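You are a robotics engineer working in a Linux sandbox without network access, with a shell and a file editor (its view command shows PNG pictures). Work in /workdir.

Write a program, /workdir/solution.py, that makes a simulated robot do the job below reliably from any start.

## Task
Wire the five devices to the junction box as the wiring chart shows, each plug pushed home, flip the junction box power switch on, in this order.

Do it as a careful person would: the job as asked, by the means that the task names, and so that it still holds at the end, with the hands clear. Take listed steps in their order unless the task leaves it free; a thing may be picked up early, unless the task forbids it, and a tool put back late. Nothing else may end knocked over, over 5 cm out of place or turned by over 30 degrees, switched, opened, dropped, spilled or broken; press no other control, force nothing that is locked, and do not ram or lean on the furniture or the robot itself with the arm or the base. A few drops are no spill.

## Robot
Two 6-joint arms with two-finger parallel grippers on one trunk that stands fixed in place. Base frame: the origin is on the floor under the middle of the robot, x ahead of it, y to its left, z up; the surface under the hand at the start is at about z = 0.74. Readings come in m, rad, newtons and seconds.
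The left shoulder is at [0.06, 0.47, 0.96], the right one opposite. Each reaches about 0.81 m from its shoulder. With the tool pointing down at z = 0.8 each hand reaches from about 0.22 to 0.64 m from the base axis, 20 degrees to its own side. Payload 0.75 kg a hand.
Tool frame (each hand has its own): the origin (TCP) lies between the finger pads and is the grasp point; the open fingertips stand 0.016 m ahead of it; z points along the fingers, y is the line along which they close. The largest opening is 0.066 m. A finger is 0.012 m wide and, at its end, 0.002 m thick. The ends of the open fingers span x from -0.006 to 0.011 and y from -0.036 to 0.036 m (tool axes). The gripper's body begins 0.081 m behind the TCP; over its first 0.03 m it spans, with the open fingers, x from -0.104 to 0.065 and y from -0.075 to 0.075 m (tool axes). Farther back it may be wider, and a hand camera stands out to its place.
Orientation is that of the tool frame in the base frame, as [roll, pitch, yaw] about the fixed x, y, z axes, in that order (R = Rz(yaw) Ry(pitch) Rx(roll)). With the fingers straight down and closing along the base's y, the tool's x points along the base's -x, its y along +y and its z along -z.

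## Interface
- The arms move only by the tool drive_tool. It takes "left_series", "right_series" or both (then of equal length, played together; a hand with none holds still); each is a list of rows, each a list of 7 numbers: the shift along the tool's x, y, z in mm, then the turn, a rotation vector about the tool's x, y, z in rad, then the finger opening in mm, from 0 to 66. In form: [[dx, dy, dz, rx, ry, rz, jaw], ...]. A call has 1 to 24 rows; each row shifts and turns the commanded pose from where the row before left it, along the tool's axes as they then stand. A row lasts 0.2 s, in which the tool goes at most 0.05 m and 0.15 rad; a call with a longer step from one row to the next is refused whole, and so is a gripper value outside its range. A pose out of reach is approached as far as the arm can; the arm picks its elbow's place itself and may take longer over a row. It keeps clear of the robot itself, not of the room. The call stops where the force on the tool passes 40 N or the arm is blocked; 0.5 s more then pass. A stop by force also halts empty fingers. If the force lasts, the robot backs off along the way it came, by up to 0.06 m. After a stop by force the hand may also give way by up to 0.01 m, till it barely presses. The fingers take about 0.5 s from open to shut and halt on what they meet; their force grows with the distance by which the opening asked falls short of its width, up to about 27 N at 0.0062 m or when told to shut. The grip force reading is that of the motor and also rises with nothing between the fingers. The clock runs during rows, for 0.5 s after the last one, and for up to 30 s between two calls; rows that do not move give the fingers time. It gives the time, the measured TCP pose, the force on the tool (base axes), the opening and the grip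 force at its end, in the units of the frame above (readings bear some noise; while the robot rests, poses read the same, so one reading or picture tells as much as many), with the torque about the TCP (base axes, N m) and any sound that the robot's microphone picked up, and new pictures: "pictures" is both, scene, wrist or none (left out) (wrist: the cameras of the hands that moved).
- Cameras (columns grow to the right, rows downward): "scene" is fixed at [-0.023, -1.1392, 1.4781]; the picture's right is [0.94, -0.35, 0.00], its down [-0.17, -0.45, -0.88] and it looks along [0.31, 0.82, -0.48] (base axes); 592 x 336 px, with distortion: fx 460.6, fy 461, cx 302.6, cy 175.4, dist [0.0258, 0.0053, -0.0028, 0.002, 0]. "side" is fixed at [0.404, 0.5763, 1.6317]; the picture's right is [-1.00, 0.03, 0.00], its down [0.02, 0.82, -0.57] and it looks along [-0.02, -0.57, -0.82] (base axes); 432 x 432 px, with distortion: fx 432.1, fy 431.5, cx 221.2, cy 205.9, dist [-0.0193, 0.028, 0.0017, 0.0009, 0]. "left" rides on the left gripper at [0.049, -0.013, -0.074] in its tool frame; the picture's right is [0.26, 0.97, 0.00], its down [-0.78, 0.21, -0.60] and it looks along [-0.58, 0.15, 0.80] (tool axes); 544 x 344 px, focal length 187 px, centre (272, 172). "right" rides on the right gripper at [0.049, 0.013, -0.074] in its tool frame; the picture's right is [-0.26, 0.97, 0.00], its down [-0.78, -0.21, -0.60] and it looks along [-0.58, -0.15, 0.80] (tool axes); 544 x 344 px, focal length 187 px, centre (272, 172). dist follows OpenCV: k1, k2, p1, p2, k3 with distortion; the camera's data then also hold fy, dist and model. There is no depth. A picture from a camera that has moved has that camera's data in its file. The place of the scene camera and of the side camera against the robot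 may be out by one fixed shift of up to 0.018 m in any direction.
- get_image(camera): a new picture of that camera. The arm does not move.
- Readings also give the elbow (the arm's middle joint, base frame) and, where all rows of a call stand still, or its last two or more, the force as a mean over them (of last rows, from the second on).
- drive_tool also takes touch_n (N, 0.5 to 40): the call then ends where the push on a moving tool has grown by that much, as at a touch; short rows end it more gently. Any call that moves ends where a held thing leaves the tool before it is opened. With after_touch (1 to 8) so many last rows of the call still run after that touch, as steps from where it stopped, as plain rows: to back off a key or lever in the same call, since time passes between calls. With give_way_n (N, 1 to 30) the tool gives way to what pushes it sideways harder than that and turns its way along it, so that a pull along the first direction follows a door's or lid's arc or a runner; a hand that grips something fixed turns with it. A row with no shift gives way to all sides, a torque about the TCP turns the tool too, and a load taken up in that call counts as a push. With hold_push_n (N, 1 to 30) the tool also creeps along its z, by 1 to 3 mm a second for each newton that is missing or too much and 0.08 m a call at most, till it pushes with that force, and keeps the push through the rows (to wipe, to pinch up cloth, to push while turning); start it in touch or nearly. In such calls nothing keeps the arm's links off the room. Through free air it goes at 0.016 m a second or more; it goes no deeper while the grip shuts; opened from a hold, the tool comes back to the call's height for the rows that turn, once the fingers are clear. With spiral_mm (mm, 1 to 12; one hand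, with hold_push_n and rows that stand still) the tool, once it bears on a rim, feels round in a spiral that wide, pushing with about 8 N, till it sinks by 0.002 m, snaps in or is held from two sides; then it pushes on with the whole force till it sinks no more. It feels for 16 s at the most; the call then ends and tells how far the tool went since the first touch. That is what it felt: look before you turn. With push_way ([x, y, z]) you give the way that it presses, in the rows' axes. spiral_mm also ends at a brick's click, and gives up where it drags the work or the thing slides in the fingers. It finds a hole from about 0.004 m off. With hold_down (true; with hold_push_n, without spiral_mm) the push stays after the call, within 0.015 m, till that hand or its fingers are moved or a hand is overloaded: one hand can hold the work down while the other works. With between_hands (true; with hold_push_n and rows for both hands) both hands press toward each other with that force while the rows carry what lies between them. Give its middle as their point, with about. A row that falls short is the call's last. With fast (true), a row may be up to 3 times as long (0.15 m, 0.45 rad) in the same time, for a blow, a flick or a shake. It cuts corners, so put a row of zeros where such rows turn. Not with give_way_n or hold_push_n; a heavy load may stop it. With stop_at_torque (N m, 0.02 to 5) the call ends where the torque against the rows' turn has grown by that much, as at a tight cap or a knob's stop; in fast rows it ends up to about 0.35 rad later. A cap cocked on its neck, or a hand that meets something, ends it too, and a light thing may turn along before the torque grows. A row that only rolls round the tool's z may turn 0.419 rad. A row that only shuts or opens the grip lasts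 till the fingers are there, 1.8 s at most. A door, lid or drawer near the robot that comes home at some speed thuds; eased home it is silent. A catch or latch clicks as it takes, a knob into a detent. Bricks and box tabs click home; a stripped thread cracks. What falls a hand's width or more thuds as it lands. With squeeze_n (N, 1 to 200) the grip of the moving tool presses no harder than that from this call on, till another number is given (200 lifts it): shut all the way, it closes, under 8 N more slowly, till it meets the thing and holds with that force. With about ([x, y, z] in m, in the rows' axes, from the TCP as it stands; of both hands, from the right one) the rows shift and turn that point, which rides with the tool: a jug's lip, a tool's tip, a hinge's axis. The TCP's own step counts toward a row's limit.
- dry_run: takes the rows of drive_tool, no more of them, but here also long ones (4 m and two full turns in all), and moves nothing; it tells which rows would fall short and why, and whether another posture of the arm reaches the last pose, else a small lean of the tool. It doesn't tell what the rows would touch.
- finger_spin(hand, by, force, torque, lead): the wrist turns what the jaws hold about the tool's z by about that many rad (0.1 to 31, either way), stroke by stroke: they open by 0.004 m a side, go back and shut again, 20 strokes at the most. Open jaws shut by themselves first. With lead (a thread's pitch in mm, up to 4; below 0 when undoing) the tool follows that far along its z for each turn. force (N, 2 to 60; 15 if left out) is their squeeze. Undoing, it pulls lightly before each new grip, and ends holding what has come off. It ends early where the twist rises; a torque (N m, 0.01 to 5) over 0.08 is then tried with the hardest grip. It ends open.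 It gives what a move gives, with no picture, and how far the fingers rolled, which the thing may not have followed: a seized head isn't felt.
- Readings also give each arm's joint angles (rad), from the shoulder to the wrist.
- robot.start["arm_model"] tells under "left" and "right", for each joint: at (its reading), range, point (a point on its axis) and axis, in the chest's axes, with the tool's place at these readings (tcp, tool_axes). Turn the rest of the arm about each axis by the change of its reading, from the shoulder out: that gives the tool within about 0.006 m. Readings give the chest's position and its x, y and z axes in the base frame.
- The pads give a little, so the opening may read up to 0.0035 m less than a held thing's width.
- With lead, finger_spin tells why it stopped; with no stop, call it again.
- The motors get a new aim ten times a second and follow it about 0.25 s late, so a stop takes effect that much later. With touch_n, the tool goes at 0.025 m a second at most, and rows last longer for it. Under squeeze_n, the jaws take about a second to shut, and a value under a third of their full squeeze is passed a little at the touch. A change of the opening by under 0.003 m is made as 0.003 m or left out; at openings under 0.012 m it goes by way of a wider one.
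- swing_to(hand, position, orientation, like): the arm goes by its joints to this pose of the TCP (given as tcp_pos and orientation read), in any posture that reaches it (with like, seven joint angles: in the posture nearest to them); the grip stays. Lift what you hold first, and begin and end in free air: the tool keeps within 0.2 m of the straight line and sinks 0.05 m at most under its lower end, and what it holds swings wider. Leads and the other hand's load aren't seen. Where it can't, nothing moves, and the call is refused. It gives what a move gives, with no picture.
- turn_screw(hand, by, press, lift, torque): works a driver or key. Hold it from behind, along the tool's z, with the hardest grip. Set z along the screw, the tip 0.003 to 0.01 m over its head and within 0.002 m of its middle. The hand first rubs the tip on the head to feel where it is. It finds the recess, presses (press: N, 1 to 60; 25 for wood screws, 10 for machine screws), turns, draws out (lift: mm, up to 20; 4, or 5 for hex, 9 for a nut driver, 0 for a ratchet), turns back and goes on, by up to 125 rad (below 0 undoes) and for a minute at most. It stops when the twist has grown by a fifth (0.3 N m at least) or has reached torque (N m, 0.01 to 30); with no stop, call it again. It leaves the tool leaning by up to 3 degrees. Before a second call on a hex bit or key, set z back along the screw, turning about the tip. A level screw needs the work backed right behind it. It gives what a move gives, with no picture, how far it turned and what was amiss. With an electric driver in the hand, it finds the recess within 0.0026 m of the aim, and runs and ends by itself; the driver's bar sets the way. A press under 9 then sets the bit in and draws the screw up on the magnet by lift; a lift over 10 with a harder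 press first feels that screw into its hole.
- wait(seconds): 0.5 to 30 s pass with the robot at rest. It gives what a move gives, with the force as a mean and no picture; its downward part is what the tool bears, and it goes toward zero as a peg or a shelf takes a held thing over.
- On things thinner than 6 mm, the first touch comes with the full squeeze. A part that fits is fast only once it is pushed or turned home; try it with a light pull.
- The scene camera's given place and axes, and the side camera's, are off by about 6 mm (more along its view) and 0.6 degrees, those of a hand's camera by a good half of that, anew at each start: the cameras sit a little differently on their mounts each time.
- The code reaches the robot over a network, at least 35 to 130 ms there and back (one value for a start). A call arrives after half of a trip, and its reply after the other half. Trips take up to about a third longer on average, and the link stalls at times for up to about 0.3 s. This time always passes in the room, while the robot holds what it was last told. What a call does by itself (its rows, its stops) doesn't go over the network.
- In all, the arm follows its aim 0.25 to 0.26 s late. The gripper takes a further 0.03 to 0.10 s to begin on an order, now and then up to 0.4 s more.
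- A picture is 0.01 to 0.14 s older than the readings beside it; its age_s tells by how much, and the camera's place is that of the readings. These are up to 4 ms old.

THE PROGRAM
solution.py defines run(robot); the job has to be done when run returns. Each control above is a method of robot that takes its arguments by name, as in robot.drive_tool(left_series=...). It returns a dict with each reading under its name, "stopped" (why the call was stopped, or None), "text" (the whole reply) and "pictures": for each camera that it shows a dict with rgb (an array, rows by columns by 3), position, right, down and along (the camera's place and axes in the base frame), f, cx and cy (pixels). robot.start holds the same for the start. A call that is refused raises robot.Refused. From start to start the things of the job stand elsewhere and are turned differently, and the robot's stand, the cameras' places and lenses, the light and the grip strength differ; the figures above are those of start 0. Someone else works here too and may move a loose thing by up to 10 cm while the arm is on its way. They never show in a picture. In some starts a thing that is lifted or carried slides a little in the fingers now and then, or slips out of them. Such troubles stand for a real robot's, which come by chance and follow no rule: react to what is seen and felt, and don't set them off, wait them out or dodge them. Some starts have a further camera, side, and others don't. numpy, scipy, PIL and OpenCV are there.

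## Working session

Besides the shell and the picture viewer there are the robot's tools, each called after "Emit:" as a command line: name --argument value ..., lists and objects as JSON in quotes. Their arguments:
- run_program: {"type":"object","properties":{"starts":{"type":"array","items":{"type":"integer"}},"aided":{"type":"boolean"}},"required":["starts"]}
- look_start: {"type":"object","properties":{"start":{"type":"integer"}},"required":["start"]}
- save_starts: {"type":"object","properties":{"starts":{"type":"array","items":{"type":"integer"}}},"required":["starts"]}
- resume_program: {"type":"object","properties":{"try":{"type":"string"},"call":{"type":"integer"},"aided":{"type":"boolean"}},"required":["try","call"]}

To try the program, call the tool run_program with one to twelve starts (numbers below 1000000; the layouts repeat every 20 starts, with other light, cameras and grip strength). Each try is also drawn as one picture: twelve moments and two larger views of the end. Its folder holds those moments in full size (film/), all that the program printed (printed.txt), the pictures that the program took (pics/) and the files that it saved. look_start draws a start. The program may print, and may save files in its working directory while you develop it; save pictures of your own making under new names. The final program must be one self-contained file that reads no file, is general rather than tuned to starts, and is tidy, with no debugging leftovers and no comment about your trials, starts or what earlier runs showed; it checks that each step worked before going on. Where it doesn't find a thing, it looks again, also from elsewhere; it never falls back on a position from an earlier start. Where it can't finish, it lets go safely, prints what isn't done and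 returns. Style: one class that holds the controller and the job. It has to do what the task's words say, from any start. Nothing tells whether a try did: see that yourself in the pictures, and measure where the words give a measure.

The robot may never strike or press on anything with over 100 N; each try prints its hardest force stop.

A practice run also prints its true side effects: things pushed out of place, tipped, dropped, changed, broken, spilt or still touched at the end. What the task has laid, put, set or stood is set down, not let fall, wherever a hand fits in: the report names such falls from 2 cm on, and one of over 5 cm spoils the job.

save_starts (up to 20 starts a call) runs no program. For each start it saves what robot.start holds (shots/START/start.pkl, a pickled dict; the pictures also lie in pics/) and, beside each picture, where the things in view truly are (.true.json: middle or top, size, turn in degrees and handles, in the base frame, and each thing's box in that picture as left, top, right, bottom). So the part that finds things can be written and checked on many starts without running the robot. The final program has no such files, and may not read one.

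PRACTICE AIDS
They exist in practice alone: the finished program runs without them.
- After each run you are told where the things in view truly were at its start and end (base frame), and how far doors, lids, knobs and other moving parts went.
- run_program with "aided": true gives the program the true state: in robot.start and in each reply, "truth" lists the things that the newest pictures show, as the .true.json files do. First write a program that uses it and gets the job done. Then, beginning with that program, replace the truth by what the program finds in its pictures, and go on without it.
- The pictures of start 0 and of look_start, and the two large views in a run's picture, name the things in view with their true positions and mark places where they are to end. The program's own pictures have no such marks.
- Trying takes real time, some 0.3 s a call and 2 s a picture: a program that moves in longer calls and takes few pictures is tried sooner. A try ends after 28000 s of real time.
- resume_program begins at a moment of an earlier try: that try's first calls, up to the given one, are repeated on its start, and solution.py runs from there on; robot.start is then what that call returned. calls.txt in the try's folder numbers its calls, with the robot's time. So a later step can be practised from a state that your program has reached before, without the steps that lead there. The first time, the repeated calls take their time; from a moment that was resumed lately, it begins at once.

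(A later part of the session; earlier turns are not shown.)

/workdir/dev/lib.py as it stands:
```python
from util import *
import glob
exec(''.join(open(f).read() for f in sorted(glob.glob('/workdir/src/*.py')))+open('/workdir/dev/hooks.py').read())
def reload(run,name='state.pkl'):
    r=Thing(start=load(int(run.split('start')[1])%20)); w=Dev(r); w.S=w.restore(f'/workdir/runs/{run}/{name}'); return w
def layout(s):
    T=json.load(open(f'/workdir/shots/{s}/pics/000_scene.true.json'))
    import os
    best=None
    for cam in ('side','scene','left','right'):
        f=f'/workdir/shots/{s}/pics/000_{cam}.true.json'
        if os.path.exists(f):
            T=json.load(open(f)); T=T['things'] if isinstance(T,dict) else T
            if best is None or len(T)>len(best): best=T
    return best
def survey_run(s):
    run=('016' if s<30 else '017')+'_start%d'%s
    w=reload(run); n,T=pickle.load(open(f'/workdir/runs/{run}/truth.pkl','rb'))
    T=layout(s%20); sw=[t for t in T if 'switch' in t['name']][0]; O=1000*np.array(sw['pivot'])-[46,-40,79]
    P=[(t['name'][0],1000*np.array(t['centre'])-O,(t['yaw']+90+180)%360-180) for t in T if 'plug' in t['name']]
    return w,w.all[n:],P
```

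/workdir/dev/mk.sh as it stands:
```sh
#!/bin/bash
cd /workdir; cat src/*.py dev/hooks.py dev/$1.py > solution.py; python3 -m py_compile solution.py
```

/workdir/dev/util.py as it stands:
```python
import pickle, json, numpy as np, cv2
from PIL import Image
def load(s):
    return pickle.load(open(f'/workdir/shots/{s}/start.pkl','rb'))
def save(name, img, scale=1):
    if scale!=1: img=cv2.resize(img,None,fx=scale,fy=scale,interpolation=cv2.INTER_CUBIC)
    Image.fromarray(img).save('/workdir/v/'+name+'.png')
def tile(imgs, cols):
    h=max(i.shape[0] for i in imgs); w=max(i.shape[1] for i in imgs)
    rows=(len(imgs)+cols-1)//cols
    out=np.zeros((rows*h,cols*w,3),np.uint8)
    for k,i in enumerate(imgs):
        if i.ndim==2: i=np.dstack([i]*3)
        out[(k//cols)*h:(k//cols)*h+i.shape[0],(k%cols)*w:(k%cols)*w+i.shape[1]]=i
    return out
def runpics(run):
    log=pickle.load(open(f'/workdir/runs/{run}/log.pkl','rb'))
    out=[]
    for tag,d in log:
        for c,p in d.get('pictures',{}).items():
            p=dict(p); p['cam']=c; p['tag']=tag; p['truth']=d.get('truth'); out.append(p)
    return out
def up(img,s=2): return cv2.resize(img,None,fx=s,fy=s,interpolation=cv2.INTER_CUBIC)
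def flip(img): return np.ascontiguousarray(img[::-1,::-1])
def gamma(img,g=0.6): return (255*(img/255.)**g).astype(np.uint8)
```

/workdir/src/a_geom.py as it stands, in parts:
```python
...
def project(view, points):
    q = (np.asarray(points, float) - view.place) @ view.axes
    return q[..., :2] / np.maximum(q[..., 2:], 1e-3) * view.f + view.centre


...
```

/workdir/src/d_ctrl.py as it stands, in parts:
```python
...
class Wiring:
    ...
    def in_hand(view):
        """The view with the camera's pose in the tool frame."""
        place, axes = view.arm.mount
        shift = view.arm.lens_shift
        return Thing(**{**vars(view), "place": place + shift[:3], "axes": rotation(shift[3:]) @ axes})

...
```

```bash
cd /workdir && cat src/c_plugs.py src/c_wires.py; ./dev/mk.sh e15; ls runs | tail -3
```

```text
# ---------------------------------------------------------------- plugs

KINDS = ("yellow", "black")
RADII = {"yellow": (4.0, 7.0, 6.5), "black": (5.5, 8.2, 7.7)}  # of the tip, the metal ring and the body
BENCH_EDGE = -248.0
TOUCH, HOME = -24.0, -14.0  # where a plug's middle is as its tip meets the socket, and when it is home


def on_bench(points):
    x, y = points[..., 0], points[..., 1]
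    return (x > BENCH_EDGE + 3) & (x < 140) & (np.abs(y) < 580) & ((x < -8) | (y > 270) | (y < -329))


def direction(heading, rise=0.0):
    return np.stack(np.broadcast_arrays(np.cos(heading) * np.cos(rise), np.sin(heading) * np.cos(rise), np.sin(rise)), -1)


def colour_maps(view, hidden):
    """For each pixel: how far it is bare bench, yellow, black or metal; all 0 where it is hidden."""
    pixels = np.stack(np.meshgrid(*map(np.arange, hidden.shape[::-1])), -1)
    bench = on_bench(on_level(view, pixels, 0)) & (hidden < 0.5) & (rays(view, pixels)[..., 2] < -0.3)
    usual = np.median(view.rgb[bench if bench.any() else hidden < 0.5], axis=0).astype(np.uint8)
    ground = cv2.medianBlur(np.where(bench[..., None], view.rgb, usual), 2 * int(32 * view.f / max(view.place[2], 80)) + 1)
    rgb, ground = view.rgb + np.float32(12), ground + np.float32(12)
    light = np.log(rgb[..., 2] / ground[..., 2])
    warmth = (np.log(rgb[..., 0] / ground[..., 0]) - light) / np.maximum(np.log(ground[..., 2] / ground[..., 0]), 0.2)
    strange = np.hypot(light / np.where(light < 0, 0.8, 0.3), np.maximum(warmth, 0) / 0.45)
    yellow = np.clip((rgb[..., :2].min(2) - rgb[..., 2]) / rgb.max(2) / 0.5 - 0.1, 0, 1)
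    grey = np.clip((strange - 0.55) / 0.9, 0, 1) * (1 - yellow)
    metal = grey * np.clip((light + 0.55) / 0.6, 0, 1)
    return (np.dstack([1 - yellow - grey, yellow, grey - metal, metal]) * (1 - hidden[..., None])).astype(np.float32)


def plug_pattern(kind):
    """Points on and about a plug (along it, across it, toward the camera), their parts and the colours that suit."""
    tip, ring, body = RADII[kind]
    black, beside_black = (0, 0, 1, 0.55), (1, 0.8, 0, 0.3)
    own, beside = ((0, 1, 0, 0), (1, 0, 0.8, 0.8)) if kind == "yellow" else (black, beside_black)
    rows = []
    for part, stations, radii, colour, about in ((0, np.linspace(-12.5, 4.7, 7), body, own, beside),
                                                 (1, (-22, -19, -16), (3.0, 3.5, 4.0), own, beside),
                                                 (2, (7.5, 10.5, 13.5), ring, (0.1, 0, 0.15, 1), (1, 0.6, 0.6, 0)),
                                                 (3, (18.5, 20.5, 22.5), tip, black, beside_black)):
        for s, r in np.broadcast(stations, radii):
            rows += [(s, u, np.sqrt(r * r - u * u), part, *colour) for u in np.linspace(1 - r, r - 1, 5)]
            rows += [(s, u, 0, 4, *about) for u in (-r - 3, -r - 1.2, r + 1.2, r + 3)]
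    rows += [(s, u, tip / 2, 4, *beside_black) for s in (28, 30) for u in (-3, 0, 3)]
    rows += [(s, 0, 1, 1, *own) for s in (-26, -29)]
    rows = np.array(rows, np.float32)
    parts = rows[:, 3:4] == np.arange(5)
    return Thing(points=rows[:, :3], colours=rows[:, 4:], parts=(parts / parts.sum(0)).astype(np.float32))


PATTERNS = {kind: plug_pattern(kind) for kind in KINDS}
PART_WEIGHTS = np.array([0.28, 0.09, 0.22, 0.11, 0.30])  # body, boot, ring, tip, surroundings


def plug_fit(view, kind, poses):
    """How well plugs at these poses (x, y, z, heading, rise) explain the view, and what share of them it shows."""
    pattern = PATTERNS[kind]
    along = direction(poses[:, 3], poses[:, 4])
    across = unit(np.cross(along, view.place - poses[:, :3]))
    points = poses[:, None, :3] + pattern.points @ np.stack([along, across, np.cross(across, along)], 1)
    seen = sample(view.maps, project(view, points))
    shown = seen.sum(-1) @ pattern.parts
    fits = (seen * pattern.colours).sum(-1) @ pattern.parts + 0.5 * (1 - shown)
    return np.exp(np.log(0.05 + 0.95 * fits) @ PART_WEIGHTS), shown @ PART_WEIGHTS


def climb(score, start, spread, rounds=9, count=160):
    """The values near start with the best score, by drawing ever closer samples about the best ones."""
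    random = np.random.default_rng(0)
    middle, cover = np.array(start, float), np.diag(np.square(spread))
    for _ in range(rounds):
        tried = np.vstack([middle, random.multivariate_normal(middle, cover, count)])
        best = tried[np.argsort(-score(tried))[:count // 8]]
        cover = 0.15 * cover + 0.85 * (best - middle).T @ (best - middle) / len(best)
        middle = best.mean(0)
    return middle


def fit_plug(views, kind, pose, spread):
    """The plug near this pose that fits the views best; nearer views count more."""
    shares = np.array([plug_fit(view, kind, np.array([pose]))[1][0] for view in views])
    weights = np.array([np.linalg.norm(view.place - pose[:3]) ** -2 for view in views]) * shares ** 2 * (shares > 0.6)
    if not weights.any():
        return Thing(kind=kind, pose=np.array(pose), score=0.0, socket=None)
    rest = RADII[kind][1]

    def fit(poses):
        return sum(w * plug_fit(view, kind, poses)[0] for view, w in zip(views, weights / weights.sum()) if w)

    def lying(poses):
        height = poses[:, 2] - rest
        return -0.012 * np.log1p((height / 2.5) ** 2 + (poses[:, 4] / 0.08) ** 2) - 0.02 * np.maximum(-height, 0)

    pose = climb(lambda poses: fit(poses) + lying(poses), pose, spread)
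    return Thing(kind=kind, pose=pose, score=float(fit(pose[None])[0]), socket=None)


def plug_guesses(view, kind):
    """Rough poses of what looks like a plug of this kind on the bench, the likeliest first."""
    cells = np.stack(np.meshgrid(np.arange(-250, 140, 3.0), np.arange(-580, 580, 3.0), [RADII[kind][1]]), -1)[:, :, 0]
    seen = sample(view.maps, project(view, cells))
    thick = cv2.blur(seen @ PATTERNS[kind].colours[0], (3, 3))
    cells = cells[(thick > 0.62) & on_bench(cells) & (unit(view.place - cells)[..., 2] > 0.55)][:1300]
    if not len(cells):
        return []
    headings = np.radians(np.arange(0, 360, 15))
    poses = np.array([(*(cell + 3 * along), heading, 0) for cell in cells for heading, along in zip(headings, direction(headings))])
    scores, guesses = plug_fit(view, kind, poses)[0], []
    while scores.max() > 0.58:
        guesses.append((scores.max(), poses[scores.argmax()]))
        scores[np.linalg.norm(poses[:, :3] - guesses[-1][1][:3], axis=1) < 13] = 0
    return guesses


def paint_out(view, plug, colour):
    """Fills the plug's outline in the view's colour maps."""
    ends = plug.pose[:3] + np.outer((-20, 20), direction(*plug.pose[3:]))
    width = 2 * RADII[plug.kind][1] * view.f / max((plug.pose[:3] - view.place) @ view.axes[:, 2], 30)
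    a, b = np.clip(project(view, ends), -9999, 9999).round().astype(int)
    mask = cv2.line(np.zeros(view.maps.shape[:2], np.uint8), tuple(a), tuple(b), 1, int(width) + 1) > 0
    view.maps[mask] = view.maps[mask].sum(-1, keepdims=True) * np.float32(colour)


def find_plugs(views, least=0.67):
    """The loose plugs that the views show."""
    views = [Thing(**{**vars(view), "maps": view.maps.copy()}) for view in views]
    guesses = [(score, kind, view, pose) for view in views for kind in KINDS for score, pose in plug_guesses(view, kind)]
    plugs = []
    for _, kind, view, pose in sorted(guesses, key=lambda g: -g[0]):
        if plug_fit(view, kind, pose[None])[0] < 0.55:
            continue
        plug = fit_plug(views, kind, pose, (2, 2, 1, 0.1, 0.04))
        if plug.score < least + 0.05:
            ray = view.place - pose[:3]
            raised = [fit_plug(views, kind, pose + np.r_[ray / ray[2] * height, 0, 0], (3, 3, 6, 0.1, 0.3)) for height in (14, 32)]
            plug = max([plug] + [p for p in raised if p.score > plug.score + 0.06], key=lambda p: p.score)
        if plug.score > least and on_bench(plug.pose):
            plugs.append(plug)
            for other in views:
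                paint_out(other, plug, (0.6, 0.1, 0.2, 0.1))
    return plugs


def seated_plug(name):
    y, kind, _ = SOCKETS[name]
    return Thing(kind=kind, pose=np.array([HOME, y, SOCKET_Z, 0, 0]), score=1.0, socket=name)


def seat_gap(view, name, hidden):
    """How clearly the view shows a plug's ring at this socket, and how far that stands out (mm); None if unseen."""
    y, kind, _ = SOCKETS[name]
    _, ring, body = RADII[kind]
    middle = np.array([HOME + 6, y, SOCKET_Z])
    across = unit(np.cross(X, view.place - middle))
    gaps = np.arange(-4, 11, 0.5)
    arcs = np.array([[s * X + r * (np.sin(a) * across + np.cos(a) * np.cross(across, X)) for s in stations
                      for a in np.linspace(-0.9, 0.9, 7)] for r, stations in ((body, (-1, -2, -3.5, -7)), (ring, (1, 2, 3.5, 6)))])
    pixels = project(view, middle + arcs.reshape(-1, 3) - gaps[:, None, None] * X)
    if sample(hidden, pixels[4:-8], 1.0).max() > 0.1 or unit(view.place - middle)[2] < 0.5:
        return None
    rgb = sample(view.rgb, pixels).reshape(len(gaps), 2, -1, 3) + 12.0
    level = np.log(rgb[..., 2] / rgb[..., 0] if kind == "yellow" else rgb.mean(-1)).mean(-1)
    step = level[:, 1] - level[:, 0]
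    return step.max(), gaps[step.argmax()]


# ---------------------------------------------------------------- cables

CABLE_LENGTH = 324.0
CABLE_STEP = 6.0


def colours_at(views, points):
    """The colour maps at these points, mostly from the view that looks straight down on them; 0 where unseen."""
    total = 0.0
    for view in views:
        steep = np.maximum(unit(view.place - points)[..., 2:], 0)
        total = total + sample(view.soft, project(view, points)) * steep ** 16
    return total / (total.sum(-1, keepdims=True) + 1e-4)


def trace_cable(views, plug, other):
    """The cable's likeliest path from one plug to the other, and how well it fits the views."""
    tail, end = (p.pose[:3] - 24 * direction(*p.pose[3:]) for p in (plug, other))
    turns = np.array([-0.36, -0.24, -0.15, -0.07, 0, 0.07, 0.15, 0.24, 0.36])
    paths, headings, scores = tail[None, None], np.array([plug.pose[3] + np.pi]), np.zeros(1)
    best = 0.0, None
    for count in range(1, int(CABLE_LENGTH / CABLE_STEP) + 2):
        left = CABLE_LENGTH - count * CABLE_STEP
        headings = headings[:, None] + turns
        points = paths[:, -1:] + CABLE_STEP * direction(headings)
        points[..., 2] = 2.5 + (tail[2] - 2.5) * (1 + np.cos(np.pi * min(count * CABLE_STEP / 230, 1))) / 2
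        seen = colours_at(views, points)
        if plug.kind == "black":
            seen *= on_bench(points)[..., None]
        gain = seen[..., 1 + KINDS.index(plug.kind)] + 0.55 * (1 - seen.sum(-1)) - 3 * turns ** 2
        scores, points, headings = (scores[:, None] + gain).ravel(), points.reshape(-1, 3), headings.ravel()
        lead = np.clip(left / 3, 0, 35)
        span = np.linalg.norm((points + lead * (direction(headings) + direction(other.pose[3])) - end)[:, :2], axis=1)
        short = np.maximum(span + 2 * lead - max(left, 0) - 2, 0)
        if short.min() > 15:
            break
        order = np.argsort(0.25 * short - scores)
        cells = (np.c_[points[:, :2] / 3, headings / 0.18].round() @ (1e6, 1e3, 1))[order]
        keep = order[np.sort(np.unique(cells, return_index=True)[1])[:450]]
        paths = np.concatenate([paths[keep // len(turns)], points[keep, None]], 1)
        headings, scores = headings[keep], scores[keep]
        if left < 20:
            fits = scores / count - 0.01 * span[keep] - 0.2 * (1 - np.cos(headings - other.pose[3]))
            best = max(best, (fits.max(), paths[fits.argmax()]), key=lambda b: b[0])
    return best


def pair_up(views, plugs):
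    """Joins plugs of one kind, the seated ones first, into the leads whose cables fit the views best."""
    links = {(i, k): trace_cable(views, plugs[i], plugs[k])
             for i, k in itertools.combinations(range(len(plugs)), 2) if not plugs[k].socket}
    choices = [chosen for chosen in itertools.combinations(links, len(plugs) // 2) if len(set(sum(chosen, ()))) == 2 * len(chosen)]
    return [Thing(kind=plugs[i].kind, plugs=[plugs[i], plugs[k]], fit=links[i, k][0], path=links[i, k][1])
            for i, k in max(choices, key=lambda chosen: sum(links[key][0] for key in chosen), default=())]


def lies_on(views, upper, lower):
    """1 where the first lead's cable crosses over the second's, -1 where beneath it, 0 where that is not seen."""
    if upper.kind == lower.kind or upper.path is None or lower.path is None:
        return 0
    if upper.kind == "black":
        return -lies_on(views, lower, upper)
    yellow, black = (np.linspace(lead.path[:-1], lead.path[1:], 6, False, axis=1).reshape(-1, 3) for lead in (upper, lower))
    apart = np.linalg.norm(yellow[:, None, :2] - black[None, :, :2], axis=-1).min(1)
    if apart.min() > 2.5:
        return 0
    stretch = np.abs(np.arange(len(apart)) - apart.argmin()) < 24
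    across = unit(np.cross(np.gradient(yellow, axis=0), Z))
    points = (yellow[:, None] + np.arange(-6, 6.1)[:, None] * across[:, None])[stretch]
    view = max(views, key=lambda v: sample(v.maps, project(v, points)).sum(-1).min() * unit(v.place - points[0, 0])[2])
    rgb = sample(view.rgb, project(view, points)).astype(float)
    amount = np.maximum(rgb[..., :2].mean(-1) - rgb[..., 2], 0).sum(1)
    return 1 if amount.min() > 0.6 * np.percentile(amount, 75) else -1
017_start37
017_start38
017_start39
```

Emit:
run_program --starts '[20,21]' --aided true

```text
start 20: the program ran to its end; ended at 660 s after 551 calls; force stops 0; side effects: none; picture: runs/018_start20/film.png
truly, at the start (base frame, m): yellow lead middle [0.315, 0.275, 0.743]; yellow plug middle [0.381, 0.366, 0.747], turned -67.0 degrees; yellow plug middle [0.426, 0.26, 0.747], turned -67.0 degrees; black lead middle [0.304, -0.065, 0.745]; black plug middle [0.415, -0.05, 0.748], turned -113.0 degrees; black plug middle [0.375, -0.151, 0.748], turned -110.0 degrees; yellow lead middle [0.304, -0.424, 0.743]; yellow plug middle [0.399, -0.363, 0.747], turned -88.0 degrees; yellow plug middle [0.402, -0.479, 0.747], turned -88.0 degrees; black lead middle [0.239, 0.057, 0.744]; black plug middle [0.348, 0.089, 0.748], turned -106.0 degrees; black plug middle [0.317, -0.026, 0.749], turned -105.0 degrees; yellow lead middle [0.297, -0.05, 0.743]; yellow plug middle [0.382, 0.02, 0.747], turned -83.0 degrees; yellow plug middle [0.404, -0.095, 0.747], turned -84.0 degrees; junction box power switch middle [0.516, -0.09, 0.819], turned to -7.0 degrees (shut -7.0, open 7.0)
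truly, at the end (base frame, m): yellow lead middle [0.315, 0.275, 0.743]; yellow plug middle [0.381, 0.366, 0.747], turned -67.0 degrees; yellow plug middle [0.426, 0.26, 0.747], turned -67.0 degrees; black lead middle [0.378, -0.203, 0.769]; black plug middle [0.455, -0.086, 0.787], turned -89.0 degrees; black plug middle [0.456, -0.32, 0.786], turned -91.0 degrees; yellow lead middle [0.304, -0.424, 0.743]; yellow plug middle [0.399, -0.363, 0.747], turned -88.0 degrees; yellow plug middle [0.402, -0.479, 0.747], turned -88.0 degrees; black lead middle [0.371, -0.017, 0.772]; black plug middle [0.456, 0.088, 0.786], turned -90.0 degrees; black plug middle [0.455, -0.122, 0.787], turned -90.0 degrees; yellow lead middle [0.311, -0.085, 0.743]; yellow plug middle [0.381, 0.018, 0.747], turned -59.0 degrees; yellow plug middle [0.415, -0.101, 0.747], turned -62.0 degrees; junction box power switch middle [0.516, -0.09, 0.819], turned to -7.0 degrees (shut -7.0, open 7.0)
truly, parts that move: junction box power switch turns from -7 (shut) to 7 (open) degrees: -7 at the start, -7 to -7 on the way, -7 at the end
False ['X1', 'X2', 'X3', 'cylinder switch', 'light barrier', 'pressure switch']

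start 21: the program ran to its end; ended at 558 s after 452 calls; force stops 0; side effects: none; picture: runs/018_start21/film.png
truly, at the start (base frame, m): yellow lead middle [0.331, 0.373, 0.743]; yellow plug middle [0.38, 0.475, 0.747], turned -57.0 degrees; yellow plug middle [0.444, 0.378, 0.747], turned -57.0 degrees; black lead middle [0.306, -0.134, 0.743]; black plug middle [0.391, -0.059, 0.748], turned -80.0 degrees; black plug middle [0.412, -0.173, 0.748], turned -80.0 degrees; yellow lead middle [0.237, -0.226, 0.744]; yellow plug middle [0.319, -0.147, 0.747], turned -76.0 degrees; yellow plug middle [0.344, -0.261, 0.747], turned -77.0 degrees; black lead middle [0.252, 0.249, 0.743]; black plug middle [0.361, 0.277, 0.748], turned -106.0 degrees; black plug middle [0.329, 0.166, 0.748], turned -106.0 degrees; yellow lead middle [0.304, 0.041, 0.743]; yellow plug middle [0.388, 0.116, 0.747], turned -79.0 degrees; yellow plug middle [0.41, 0.002, 0.747], turned -79.0 degrees; junction box power switch middle [0.516, 0.01, 0.819], turned to -7.0 degrees (shut -7.0, open 7.0)
truly, at the end (base frame, m): yellow lead middle [0.331, 0.373, 0.743]; yellow plug middle [0.38, 0.475, 0.747], turned -57.0 degrees; yellow plug middle [0.444, 0.378, 0.747], turned -57.0 degrees; black lead middle [0.435, -0.106, 0.767]; black plug middle [0.456, 0.014, 0.786], turned -97.0 degrees; black plug middle [0.347, -0.232, 0.748], turned -56.0 degrees; yellow lead middle [0.369, -0.052, 0.773]; yellow plug middle [0.456, 0.049, 0.786], turned -89.0 degrees; yellow plug middle [0.456, -0.155, 0.786], turned -91.0 degrees; black lead middle [0.371, 0.083, 0.771]; black plug middle [0.456, 0.188, 0.786], turned -90.0 degrees; black plug middle [0.456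, -0.022, 0.786], turned -91.0 degrees; yellow lead middle [0.371, 0.017, 0.769]; yellow plug middle [0.455, 0.121, 0.786], turned -88.0 degrees; yellow plug middle [0.456, -0.087, 0.786], turned -92.0 degrees; junction box power switch middle [0.516, 0.01, 0.819], turned to -7.0 degrees (shut -7.0, open 7.0)
truly, parts that move: junction box power switch turns from -7 (shut) to 7 (open) degrees: -7 at the start, -7 to -7 on the way, -7 at the end
False ['X2', 'light barrier', 'signal lamp']
```

```bash
cd /workdir && cut -c1-260 runs/018_start20/log.txt; echo; cut -c1-260 runs/018_start21/log.txt
```

```text
   37 #34 calibrated [0.29, 0.63, 0.95] [467.4 -49.1 738.2]
   51 #47 survey 6 views ['y (-65,-45,8 h7 r-1) (-88,70,7 h8 r-2) 0.71', 'y (-68,-428,7 h1 r-1) (-71,-313,7 h1 r-1) 0.72', 'y (-90,417,7 h25 r-2) (-45,310,7 h22 r-1) 0.67', 'b (-96,-101,8 h-20 r1) (-56,1,8 h-21 r-1) 0.54', 'b (-123,139,8 h-14 r-1) (-153,25,8 h
   51 #47 CONNECT signal lamp (-96,-101,8 h-20 r1)
   68 #56     take right 20 [-6.3  0.  10.2] tcp [-101.   -98.2   18.9] gap 14.9 F [-4.3 -3.9  7.7]
   68 #57     taken (-95,-100,8 h-21 r0) in hand [-2.1  0.4 12.4] gap 14.9
   73 #60     before (-39,-270,46 h0 r0) in hand [-2.5 -0.9 12.1] gap 14.9
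   79 #68     push roll 0 (0, 0) [0.4 2.3 4.4 7.3 9.9] F [-18.3  -0.3  -3.6] SNAP
   94 #82 survey 5 views ['y (-90,416,7 h24 r-1) (-45,310,7 h23 r-1) 0.82', 'y (-89,68,7 h30 r-1) (-62,-53,7 h36 r-1) 0.63', 'y (-69,-428,7 h1 r-2) (-71,-313,7 h1 r-1) 0.72', 'b signal lamp (-83,-25,8 h39 r-0) 0.60', 'b (-120,136,8 h19 r1) (-138,-91,9 h-31 r1)
   94 #82 CONNECT X4 (-83,-25,8 h39 r-0)
  110 #91     take right 20 [-5.2  0.  10.2] tcp [-88.1 -25.5  18.5] gap 15.2 F [-2.2 -1.5  9.7]
  110 #92     taken (-83,-21,8 h37 r0) in hand [-2.7  0.5 12.2] gap 15.2
  115 #95     before (-39,-36,44 h1 r0) in hand [-2.3 -0.1 12.1] gap 15.2
  122 #104     push roll 0 (0, 0) [-1.5 -1.4 -1.3 -1.2] F [-14.    2.4  -5. ] 
  129 #111     push roll 0 (0, 2.5) [-1.7 -1.6 -1.4 -1.3] F [-13.1   3.1  -3.5] 
  136 #119     push roll 0 (0, -2.5) [-1.4 -1.3 -1.2 -1. ] F [-14.3   1.   -2.8] 
  142 #125     push roll 0 (2.5, 0) [-1.6 -1.4 -1.4 -1.3] F [-14.8  -0.3  -4.3] 
  149 #133     push roll 0 (-2.5, 0) [-1.6 -1.4 -1.2 -1.1] F [-17.3   0.4  -2.7] 
  155 #139     push roll 0 (0, 5) [-1.4 -1.2 -1.1 -1. ] F [-13.4   3.5  -5.6] 
  161 #146     push roll 0 (0, -5) [-1.2 -0.9 -0.8 -0.6] F [-14.5   2.6  -0.7] 
  162 #147     LAY (-80,-130,8 h0 r0)
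  171 #153    FAILED X4
  184 #164 survey 5 views ['y (-45,310,7 h23 r-0) (-91,416,7 h26 r-2) 0.77', 'y (-55,-53,8 h28 r-2) (-90,68,7 h32 r-1) 0.73', 'y (-68,-428,7 h1 r-1) (-71,-313,7 h1 r-1) 0.69', 'b signal lamp (-80,-130,9 h6 r-1) 0.71', 'b (-153,-167,8 h-55 r-0) (-118,129,8 h42 
  184 #164 CONNECT X4 (-80,-130,9 h6 r-1)
  200 #173     take right 20 [-5.9  0.  10.2] tcp [ -86.3 -130.5   18.8] gap 15.2 F [-2.1 -3.   5.6]
  200 #174     taken (-79,-129,9 h7 r-3) in hand [-3.5  0.8 11.7] gap 15.2
  205 #177     before (-37,-36,47 h0 r-3) in hand [-3.7  0.2 11.2] gap 14.9
  212 #186     push roll 0 (0, 0) [-1.3 -1.  -0.9 -0.8] F [-14.2   3.5  -4.9] 
  220 #194     push roll 0 (0, 2.5) [-1.8  1.   2.7  3.2  3.4] F [-21.7  -1.8  -2.1] 
  228 #202     push roll 0 (0, -2.5) [-2.8 -0.9 -0.8 -0.7] F [-13.4  -0.2  -4.5] 
  234 #209     push roll 0 (2.5, 0) [-0.8 -0.7 -0.7 -0.5] F [-13.5   3.2  -4.1] 
  240 #215     push roll 0 (-2.5, 0) [-1.  -0.7 -0.5 -0.3] F [-13.3   2.2  -0.5] 
  244 #220     push roll 0 (0, 5) [-1.  -0.9 -0.7 -0.5] F [-14.3   1.9  -0.3] 
  252 #228     push roll 0 (0, -5) [-0.8 -0.6 -0.5 -0.5] F [-12.7   1.7  -2.9] 
  253 #229     LAY (-95,-175,8 h0 r0)
  262 #235    FAILED X4
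  274 #246 survey 5 views ['y (-55,-52,7 h28 r-2) (-90,67,7 h31 r-2) 0.74', 'y (-68,-429,8 h2 r-0) (-71,-314,7 h-1 r-1) 0.77', 'y (-45,310,7 h24 r-0) (-91,416,7 h26 r-2) 0.77', 'b signal lamp (-95,-172,8 h-1 r-1) 0.60', 'b (-176,-207,8 h-64 r0) (-123,107,8 h50
  274 #246 CONNECT X4 (-95,-172,8 h-1 r-1)
  292 #256     take right 20 [-5.3  0.  10.2] tcp [-100.  -170.5   18.9] gap 15.2 F [-0.5 -2.8  7.1]
  292 #257     taken (-94,-170,10 h0 r-5) in hand [-2.5  0.7 10.4] gap 15.2
  297 #260     before (-37,-35,48 h2 r-5) in hand [-3.  -0.2 10.3] gap 15.2
  303 #268     push roll 0 (0, 0) [-0.3  2.2  4.6  6.2  9.6] F [-19.   -0.7  -1.9] SNAP
  321 #284 survey 6 views ['y (-90,417,7 h24 r-0) (-45,310,7 h22 r-1) 0.78', 'y (-55,-51,7 h27 r-1) (-90,67,7 h31 r-1) 0.62', 'y (-68,-429,7 h1 r-1) (-71,-312,7 h3 r-2) 0.68', 'b (-81,-107,9 h-20 r0) (-123,106,8 h38 r0) 0.46'] min 0.79
  321 #284 CONNECT gripper valve (-123,106,8 h38 r0)
  335 #293     take left 20 [-5.9  0.  10.2] tcp [-127.8  102.2   19. ] gap 14.9 F [-2.1  4.1  5.3]
  335 #294     taken (-122,106,8 h37 r0) in hand [-2.7 -0.4 12.7] gap 14.9
  340 #297     before (-36,139,46 h0 r0) in hand [-3.   0.  12.7] gap 14.9
  349 #307     push roll 0 (0, 0) [0.1 1.8 3.7 4.7 9.1] F [-18.6  -0.2  -0.1] SNAP
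  364 #321 survey 5 views ['y (-44,309,7 h24 r-0) (-90,416,7 h26 r-1) 0.79', 'y (-72,-314,8 h1 r-0) (-69,-429,9 h1 r-1) 0.69', 'y (-89,67,7 h32 r-1) (-56,-52,7 h28 r-2) 0.66', 'b gripper valve (-88,-112,8 h-57 r-1) 0.52'] min 0.78
  364 #321 CONNECT X5 (-88,-112,8 h-57 r-1)
  378 #330     take right 20 [-7.7  0.  10.2] tcp [ -90.6 -106.    18.9] gap 14.9 F [-3.8 -3.4  6.2]
  378 #331     taken (-87,-111,9 h-56 r-1) in hand [-2.4  0.2 11.4] gap 14.9
  386 #335     before (-40,-70,46 h0 r-1) in hand [-1.8  0.  12.3] gap 14.9
  393 #344     push roll 0 (0, 0) [1.5 1.8 1.8 1.8] F [-14.5   1.3  -4.4] 
  402 #354    !! push_in stopped in row 1 (right hand): the arm was blocked; the commanded pose is now the measured one 
  402 #354     push roll 0 (0, 2.5) [-0.8  1.8  4.6  5.6  6.1  7.   7.2  8.3] F [ 0.6 -0.5  3.3] 
  416 #366    !! push_in stopped in row 2 (right hand): the arm was blocked; the commanded pose is now the measured one 
  416 #366     push roll 0 (0, -2.5) [ 7.5  7.9  8.1  8.6  8.8  9.3 10.4 11.3] F [-0.4 -1.3  2.1] 
  428 #377     push roll 0 (2.5, 0) [10.2 11.3 11.6 11.7 11.7 12.1 15.4] F [-30.9  -5.4  -1.5] 
  444 #389    !! push_in stopped in row 1 (right hand): the arm was blocked; the commanded pose is now the measured one 
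  444 #389     push roll 0 (-2.5, 0) [11.9 12.6 12.7 12.9 12.8 13.  13.1 12.5] F [-1.4 -2.   2.9] 
  456 #401    !! push_in stopped in row 1 (right hand): the arm was blocked; the commanded pose is now the measured one 
  456 #401     push roll 0 (0, 5) [11.1 11.4 11.6 11.8 12.3 12.4 12.7 13.2] F [-0.2  0.   2.7] 
  466 #408     push roll 0 (0, -5) [12.2 14.  15.5] F [-17.8  -9.3   7.7] 
  467 #409     LAY (-95,-10,8 h0 r0)
  476 #415    FAILED X5
  488 #426 survey 5 views ['y (-90,416,7 h24 r-1) (-45,310,7 h24 r-1) 0.78', 'y (-71,-313,7 h2 r-0) (-68,-429,7 h1 r-1) 0.82', 'y (-89,67,7 h31 r-1) (-55,-52,7 h27 r-1) 0.68', 'b gripper valve (-95,-2,8 h-25 r-1) 0.33'] min 0.77
  488 #426 CONNECT X5 (-95,-2,8 h-25 r-1)
  508 #439     take right 20 None tcp [-96.4  10.8 100.7] gap 22.0 F [ 0.2  0.2 -0.7]
  508 #439    FAILED X5
  520 #450 survey 5 views ['y (-90,416,7 h25 r-1) (-45,309,7 h23 r-1) 0.79', 'y (-71,-312,7 h2 r-0) (-68,-429,7 h2 r-1) 0.80', 'y (-90,67,7 h31 r-1) (-55,-51,7 h28 r-1) 0.66', 'b gripper valve (-98,-7,8 h-32 r-1) 0.32'] min 0.78
  520 #450 CONNECT X5 (-98,-7,8 h-32 r-1)
  538 #460     take right 20 [-4.9  0.  11.4] tcp [-99.9  -3.1  21.6] gap 14.9 F [-1.3 -1.5  1.9]
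  538 #461     taken (-95,-5,9 h-32 r-3) in hand [-0.4  0.7 13.6] gap 14.9
  543 #464     before (-34,-66,54 h1 r-2) in hand [-0.5  0.7 14.5] gap 14.9
  552 #473     push roll 0 (0, 0) [-1.  -0.8 -0.6 -0.6] F [-19.2  -1.9   0.7] 
  560 #481     push roll 0 (0, 2.5) [-0.9 -0.9 -0.8 -0.7] F [-17.   -1.4  -0.1] 
  570 #490     push roll 0 (0, -2.5) [-0.1  1.2  3.5  4.5  8.2] F [-16.8  -1.   -4.3] SNAP
  585 #504 survey 5 views ['y (-90,415,7 h25 r-1) (-45,309,7 h24 r-0) 0.78', 'y (-71,-313,7 h2 r-1) (-68,-429,7 h2 r-1) 0.79', 'y (-90,67,7 h31 r-1) (-55,-52,7 h26 r-0) 0.66'] min 0.72
  585 #504 CONNECT cylinder switch (-55,-52,7 h26 r-0)
  593 #507     take right 20 None tcp [-56.9 -52.6 121.1] gap 0.0 F [ 0.  -0.2  0.8]
  593 #507    FAILED cylinder switch
  605 #518 survey 5 views ['y (-44,310,7 h24 r-1) (-90,416,7 h27 r-2) 0.77', 'y (-68,-429,7 h1 r-1) (-71,-314,7 h-0 r-1) 0.76', 'y (-55,-52,7 h28 r-1) (-90,67,7 h31 r-1) 0.72'] min 0.81
  605 #518 CONNECT cylinder switch (-55,-52,7 h28 r-1)
  614 #521     take right 20 None tcp [-58.5 -52.5 124.7] gap 0.0 F [-0.7 -0.3  0.6]
  614 #521    FAILED cylinder switch
  626 #532 survey 5 views ['y (-69,-428,7 h1 r-1) (-71,-313,7 h0 r-1) 0.75', 'y (-44,310,7 h23 r-0) (-90,416,7 h26 r-2) 0.78', 'y (-89,68,7 h32 r-1) (-56,-52,7 h27 r-1) 0.70'] min 0.80
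  626 #532 CONNECT cylinder switch (-56,-52,7 h27 r-1)
  635 #535     take right 20 None tcp [-59.7 -53.8 119.5] gap 0.0 F [-2.1 -1.1 -1. ]
  635 #535    FAILED cylinder switch
  647 #546 survey 5 views ['y (-45,310,7 h24 r-0) (-91,416,7 h25 r-2) 0.77', 'y (-68,-429,7 h1 r-1) (-72,-313,7 h0 r-1) 0.76', 'y (-90,67,7 h31 r-1) (-55,-52,7 h27 r-1) 0.69'] min 0.80
  647 #546 CONNECT cylinder switch (-55,-52,7 h27 r-1)
  656 #549     take right 20 None tcp [-57.6 -52.4 123.5] gap 0.0 F [ 0.3 -0.3  0.4]
  656 #549    FAILED cylinder switch
  660 #551 END False ['X1', 'X2', 'X3', 'cylinder switch', 'light barrier', 'pressure switch'] real 1108 ['(-89,416,7 h23 r0)', '(-44,310,7 h23 r0)', '(-15,-36,47 h1 r-3)', '(-14,-270,46 h-1 r0)', '(-71,-313,7 h2 r0)', '(-68,-429,7 h2 r0)', '(-14,138,46 h0 r0)

   38 #34 calibrated [0.37, 0.72, 1.16] [464.5  47.5 740. ]
   55 #47 survey 6 views ['y (-150,-196,6 h14 r-2) (-125,-311,6 h13 r-0) 0.86', 'y (-91,424,7 h34 r-1) (-28,329,9 h34 r-1) 0.68', 'y (-82,67,7 h13 r-4) (-60,-47,7 h10 r-1) 0.80', 'b (-142,118,8 h-16 r0) (-109,229,9 h-16 r-1) 0.64', 'b (-57,-223,8 h11 r-1) (-79
   55 #47 CONNECT cylinder switch (-60,-47,7 h10 r-1)
   69 #56     take right 20 [-5.9  0.  11.4] tcp [-67.3 -47.6  17.7] gap 12.0 F [-2.5 -3.1  1.8]
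   69 #57     taken (-59,-46,7 h11 r0) in hand [-4.2 -0.  12.9] gap 12.0
   73 #60     before (-36,-139,46 h0 r0) in hand [-3.9 -0.6 12.9] gap 12.0
   81 #69     push roll 0 (0, 0) [-0.8  0.6  2.4  3.5  5.4  8. ] F [-24.7  -1.3  -0.8] SNAP
   95 #81 survey 4 views ['y cylinder switch (-83,59,7 h42 r-0) 0.78', 'y (-150,-196,7 h15 r-0) (-126,-310,7 h12 r-0) 0.91', 'y (-27,328,7 h34 r-0) (-91,425,8 h34 r0) 0.63', 'b (-109,228,8 h-17 r1) (-141,117,8 h-16 r1) 0.57', 'b (-57,-223,8 h11 r-1) (-78,-108,
   95 #81 CONNECT X1 (-83,59,7 h42 r-0)
  108 #90     take left 20 [-6.6  0.  11.4] tcp [-86.5  54.9  18.8] gap 12.2 F [-1.9  2.9  5.9]
  108 #91     taken (-82,59,7 h42 r0) in hand [-1.6  0.1 13.2] gap 12.2
  114 #94     before (-38,71,45 h1 r0) in hand [-2.2 -0.6 14. ] gap 12.2
  122 #103     push roll 0 (0, 0) [0.3 2.6 4.6 9.3] F [-13.4   1.1  -2. ] SNAP
  137 #115 survey 4 views ['y (-91,425,9 h35 r-0) (-28,328,8 h34 r-0) 0.68', 'y (-150,-197,7 h15 r-0) (-126,-311,7 h12 r-0) 0.90', 'b (-109,229,8 h-17 r1) (-141,117,8 h-16 r1) 0.58', 'b (-57,-223,8 h11 r-1) (-78,-108,8 h5 r-8) 0.79'] min 0.75
  137 #115 CONNECT X5 (-141,117,8 h-16 r1)
  153 #125     take left 20 [-5.7  0.  10.2] tcp [-146.9  119.7   18.8] gap 15.0 F [-3.6  7.  10. ]
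  153 #126     taken (-140,117,8 h-16 r0) in hand [-3.2 -0.8 12.7] gap 15.0
  158 #129     before (-36,-73,46 h-1 r0) in hand [-3.7 -0.3 11.9] gap 15.0
  167 #139     push roll 0 (0, 0) [-0.5  1.5  3.3  4.6  8.6] F [-18.6  -0.1  -3.3] SNAP
  181 #151 survey 4 views ['y (-125,-309,7 h11 r-1) (-149,-197,7 h14 r0) 0.86', 'y (-91,425,7 h35 r-2) (-27,328,7 h32 r-2) 0.67', 'b X5 (-119,139,8 h56 r0) 0.82', 'b (-57,-223,8 h9 r-1) (-78,-109,8 h7 r-1) 0.82'] min 0.76
  181 #151 CONNECT gripper valve (-119,139,8 h56 r0)
  197 #161     take left 20 [-6.1  0.  10.2] tcp [-121.3  133.6   18.7] gap 15.0 F [-4.2  4.1  9.2]
  197 #162     taken (-119,138,8 h56 r0) in hand [-0.9  0.5 11.8] gap 15.0
  203 #165     before (-38,137,46 h1 r0) in hand [-2.3 -0.6 12.3] gap 15.0
  209 #172     push roll 0 (0, 0) [-0.3  1.7  4.1  5.9 10. ] F [-16.4  -0.8  -4.3] SNAP
  224 #184 survey 4 views ['y (-91,425,9 h34 r-1) (-28,328,8 h34 r-1) 0.68', 'y (-125,-310,7 h12 r1) (-150,-196,7 h14 r-0) 0.88', 'b (-57,-223,8 h11 r-1) (-78,-108,8 h11 r-0) 0.83'] min 0.80
  224 #184 CONNECT X3 (-150,-196,7 h14 r-0)
  235 #192     take right 20 [-6.   0.  11.4] tcp [-156.9 -196.6   17.7] gap 12.0 F [-3.3 -4.   8.1]
  235 #193     taken (-151,-195,7 h14 r-2) in hand [-2.1  0.  12.2] gap 12.0
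  240 #196     before (-36,-2,45 h-1 r-2) in hand [-2.1 -0.  12.6] gap 12.0
  248 #205     push roll 7 (0, 0) [-0.4  1.8  3.5  7.3  9.7] F [-23.3  -5.    1. ] SNAP
  249 #206    !! let_go stopped in row 1 (right hand): the arm was blocked; the commanded pose is now the measured one 
  261 #217 survey 4 views ['y X3 (-137,-255,7 h-77 r-2) 0.83', 'y (-91,424,7 h34 r-1) (-27,328,7 h33 r-1) 0.78', 'b (-57,-222,8 h10 r-1) (-78,-108,8 h7 r-1) 0.71'] min 0.77
  261 #217 CONNECT pressure switch (-137,-255,7 h-77 r-2)
  276 #227     take right 20 [-8.4  0.  12. ] tcp [-137.9 -247.2   21. ] gap 12.0 F [-0.4 -0.7  1.8]
  276 #228     taken (-136,-257,7 h-79 r-3) in hand [-5.  -0.6 16.5] gap 12.0
  285 #232     before (-33,-200,57 h0 r0) in hand [-4.9  0.3 16.4] gap 12.2
  295 #241     push roll 0 (0, 0) [-1.6 -1.5 -1.4 -1.6] F [-16.3  -1.9  -1.2] 
  304 #249     push roll 0 (0, 2.5) [-1.7 -1.7 -1.5 -1.4] F [-16.4  -1.6  -0.4] 
  314 #257     push roll 0 (0, -2.5) [-2.1 -2.  -1.6 -1.6] F [-14.6   1.   -1.7] 
  324 #265     push roll 0 (2.5, 0) [-1.8 -1.9 -1.7 -1.6] F [-15.7  -0.6  -2.7] 
  332 #273     push roll 0 (-2.5, 0) [-1.5 -1.4 -1.1 -0.6] F [-14.1   1.9  -2.3] 
  341 #281     push roll 0 (0, 5) [-1.4 -0.8 -0.9 -0.6] F [-15.9  -1.9  -1.5] 
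  354 #291     push roll 0 (0, -5) [-0.8  1.1  2.8  4.2  5.2  9.1] F [-22.9   2.7  -1.7] SNAP
  368 #303 survey 4 views ['y (-91,424,9 h35 r-1) (-28,328,8 h34 r-0) 0.69', 'b (-57,-222,8 h11 r-1) (-79,-109,8 h9 r-1) 0.69'] min 0.68
  368 #303 CONNECT X4 (-79,-109,8 h9 r-1)
  387 #313     take right 20 [-4.8  0.  16.7] tcp [ -83.9 -108.1   26.9] gap 14.7 F [-1.3 -2.1  2.1]
  387 #314     taken (-79,-107,8 h12 r0) in hand [ 2.3 -0.3 19.5] gap 14.7
  392 #317     before (-33,-32,60 h2 r0) in hand [ 2.8 -0.2 20.4] gap 14.7
  402 #326     push roll 0 (0, 0) [-0.   0.1  0.3  0.4] F [-17.7  -2.6   1.3] 
  411 #334     push roll 0 (0, 2.5) [-2.7  0.4  0.5  0.8] F [-17.6  -3.2   0.9] 
  421 #342     push roll 0 (0, -2.5) [-3.3  0.7  0.7  0.9] F [-14.9  -1.2  -0.3] 
  431 #350     push roll 0 (2.5, 0) [-1.3  1.   1.5  1.3] F [-19.3  -2.4  -0.6] 
  440 #358     push roll 0 (-2.5, 0) [-1.1  0.9  1.4  1.6] F [-19.   -5.4   1.5] 
  449 #366     push roll 0 (0, 5) [0.5 1.2 1.2 1.3] F [-17.4  -1.8   1.1] 
  460 #374     push roll 0 (0, -5) [0.4 1.  1.1 1.4] F [-18.5  -5.4   0.6] 
  461 #375     LAY (-170,-55,8 h0 r0)
  471 #381    FAILED X4
  481 #390 survey 4 views ['y (-91,424,8 h34 r-1) (-27,328,7 h32 r-1) 0.65', 'b (-115,-275,8 h-113 r0) (-189,-44,9 h71 r-0) 0.39'] min 0.80
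  481 #390 CONNECT X4 (-189,-44,9 h71 r-0)
  494 #399     take left 20 [-5.   0.  10.2] tcp [-189.4  -48.    17.9] gap 15.0 F [-0.8  3.   8.9]
  494 #400     taken (-189,-44,9 h55 r2) in hand [-0.7  0.9  9.7] gap 15.0
  502 #404     before (-39,-37,47 h-16 r2) in hand [-1.7 -0.5 11.5] gap 15.0
  508 #411     push roll 0 (0, 0) [-0.1  1.9  4.7  9.6] F [-9.9 -1.8 -4.8] SNAP
  522 #423 survey 4 views ['y (-92,425,8 h34 r-1) (-28,328,7 h32 r-1) 0.65', 'b X4 (-121,-282,9 h-147 r1) 0.71'] min 0.79
  522 #423 CONNECT signal lamp (-121,-282,9 h-147 r1)
  522 #423    FAILED signal lamp
  532 #432 survey 4 views ['y (-91,424,7 h34 r-1) (-28,328,7 h34 r-2) 0.79', 'b X4 (-122,-281,9 h-147 r1) 0.66'] min 0.80
  532 #432 CONNECT signal lamp (-122,-281,9 h-147 r1)
  532 #432    FAILED signal lamp
  543 #441 survey 4 views ['y (-91,424,7 h35 r-2) (-27,328,7 h33 r-2) 0.79', 'b X4 (-122,-282,8 h-146 r1) 0.71'] min 0.79
  543 #441 CONNECT signal lamp (-122,-282,8 h-146 r1)
  543 #441    FAILED signal lamp
  554 #450 survey 4 views ['y (-91,424,7 h35 r-3) (-27,328,7 h33 r-1) 0.79', 'b X4 (-121,-281,9 h-146 r1) 0.68'] min 0.80
  554 #450 CONNECT signal lamp (-121,-281,9 h-146 r1)
  554 #450    FAILED signal lamp
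  558 #452 END False ['X2', 'light barrier', 'signal lamp'] real 972 ['(-90,425,7 h33 r0)', '(-26,328,7 h33 r0)', '(-14,-36,46 h-7 r1)', '(-123,-282,8 h34 r0)', '(-14,-1,46 h1 r1)', '(-14,-205,46 h-1 r0)', '(-14,138,46 h0 r0)', '(-14,-72,46 h-1 r1)', '(-15,71,
```

```bash
cd /workdir/dev && cat > q1.py <<'E'
from lib import *
w=reload('018_start20')
V=[v for v in w.all if v.tag=='push_in']
ims=[]
for v in V:
    c=project(w.in_hand(v),np.array([0,0,12.])).round().astype(int)
    im=flip(up(gamma(v.rgb[c[1]-70:c[1]+60,c[0]-70:c[0]+70],0.7),3)); cv2.putText(im,'%.0f'%v.t,(5,20),0,0.7,(255,0,0),2); ims.append(im)
save('q1',tile(ims,4))
for t in w.S['trace']:
    if t['n'] in (353,354,355): print(t['text'].replace('\n',' | ')[:900][-560:])
T=layout(0); print([t for t in T if 'plug' in t['name']][0])
E
python3 q1.py
```

```text
58, 1.267, 0.211] | left_elbow: [-0.0581, 0.4919, 1.2409] | right_tcp_pos: [0.4472, -0.132, 0.7963] | right_orientation: [3.124, 0.295, 3.098] | right_wrist_force: [-26.3, 1.6, -3.6] | right_torque: [0.05, 0.32, -0.03] | right_finger_gap: 0.0149 | right_grasp_force: 33.1 | right_joint angles: [0.798, 0.646, 0.0, 1.552, -0.302, 0.754, 1.038] | right_elbow: [0.2198, -0.307, 1.1639] | right joints allow a turn about the tool's z of: [1.92, -4.014] | chest position: [-0.0006, 0.0, 0.96] | chest axes: [[1.0, 0.0, 0.0006], [0.0, 1.0, 0.0], [-0.0006, 0.0, 1.0]]
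.4484, -0.1327, 0.7969] | right_orientation: [3.121, 0.297, 3.099] | right_wrist_force: [0.6, -0.5, 3.3] | right_torque: [-0.05, -0.18, 0.01] | right_finger_gap: 0.0149 | right_grasp_force: 33.6 | right_joint angles: [0.794, 0.644, 0.0, 1.555, -0.302, 0.749, 1.035] | right_elbow: [0.22, -0.3079, 1.164] | right joints allow a turn about the tool's z of: [1.92, -4.014] | chest position: [-0.0001, 0.0, 0.96] | chest axes: [[1.0, 0.0, 0.0001], [0.0, 1.0, 0.0], [-0.0001, 0.0, 1.0]] | stops so far: 1 | stopped in row 1 (right hand): the arm was blocked; the co
ow: [-0.0581, 0.4919, 1.2409] | right_tcp_pos: [0.4482, -0.1337, 0.7969] | right_orientation: [3.103, 0.318, 3.082] | right_wrist_force: [12.5, 7.0, -7.9] | right_torque: [-0.01, 0.03, 0.05] | right_finger_gap: 0.0149 | right_grasp_force: 33.0 | right_joint angles: [0.796, 0.634, 0.0, 1.581, -0.328, 0.712, 1.073] | right_elbow: [0.2181, -0.3089, 1.1672] | right joints allow a turn about the tool's z of: [1.92, -4.014] | chest position: [0.0002, 0.0001, 0.96] | chest axes: [[1.0, 0.0, -0.0003], [0.0, 1.0, -0.0001], [0.0003, 0.0001, 1.0]] | stops so far: 1
{'name': 'yellow plug', 'centre': [0.381, 0.366, 0.747], 'size': [0.013, 0.013, 0.048], 'yaw': -67.0, 'tilt': 90, 'foot_top_z': [0.74, 0.753], 'box': [220, 369, 243, 382]}
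```

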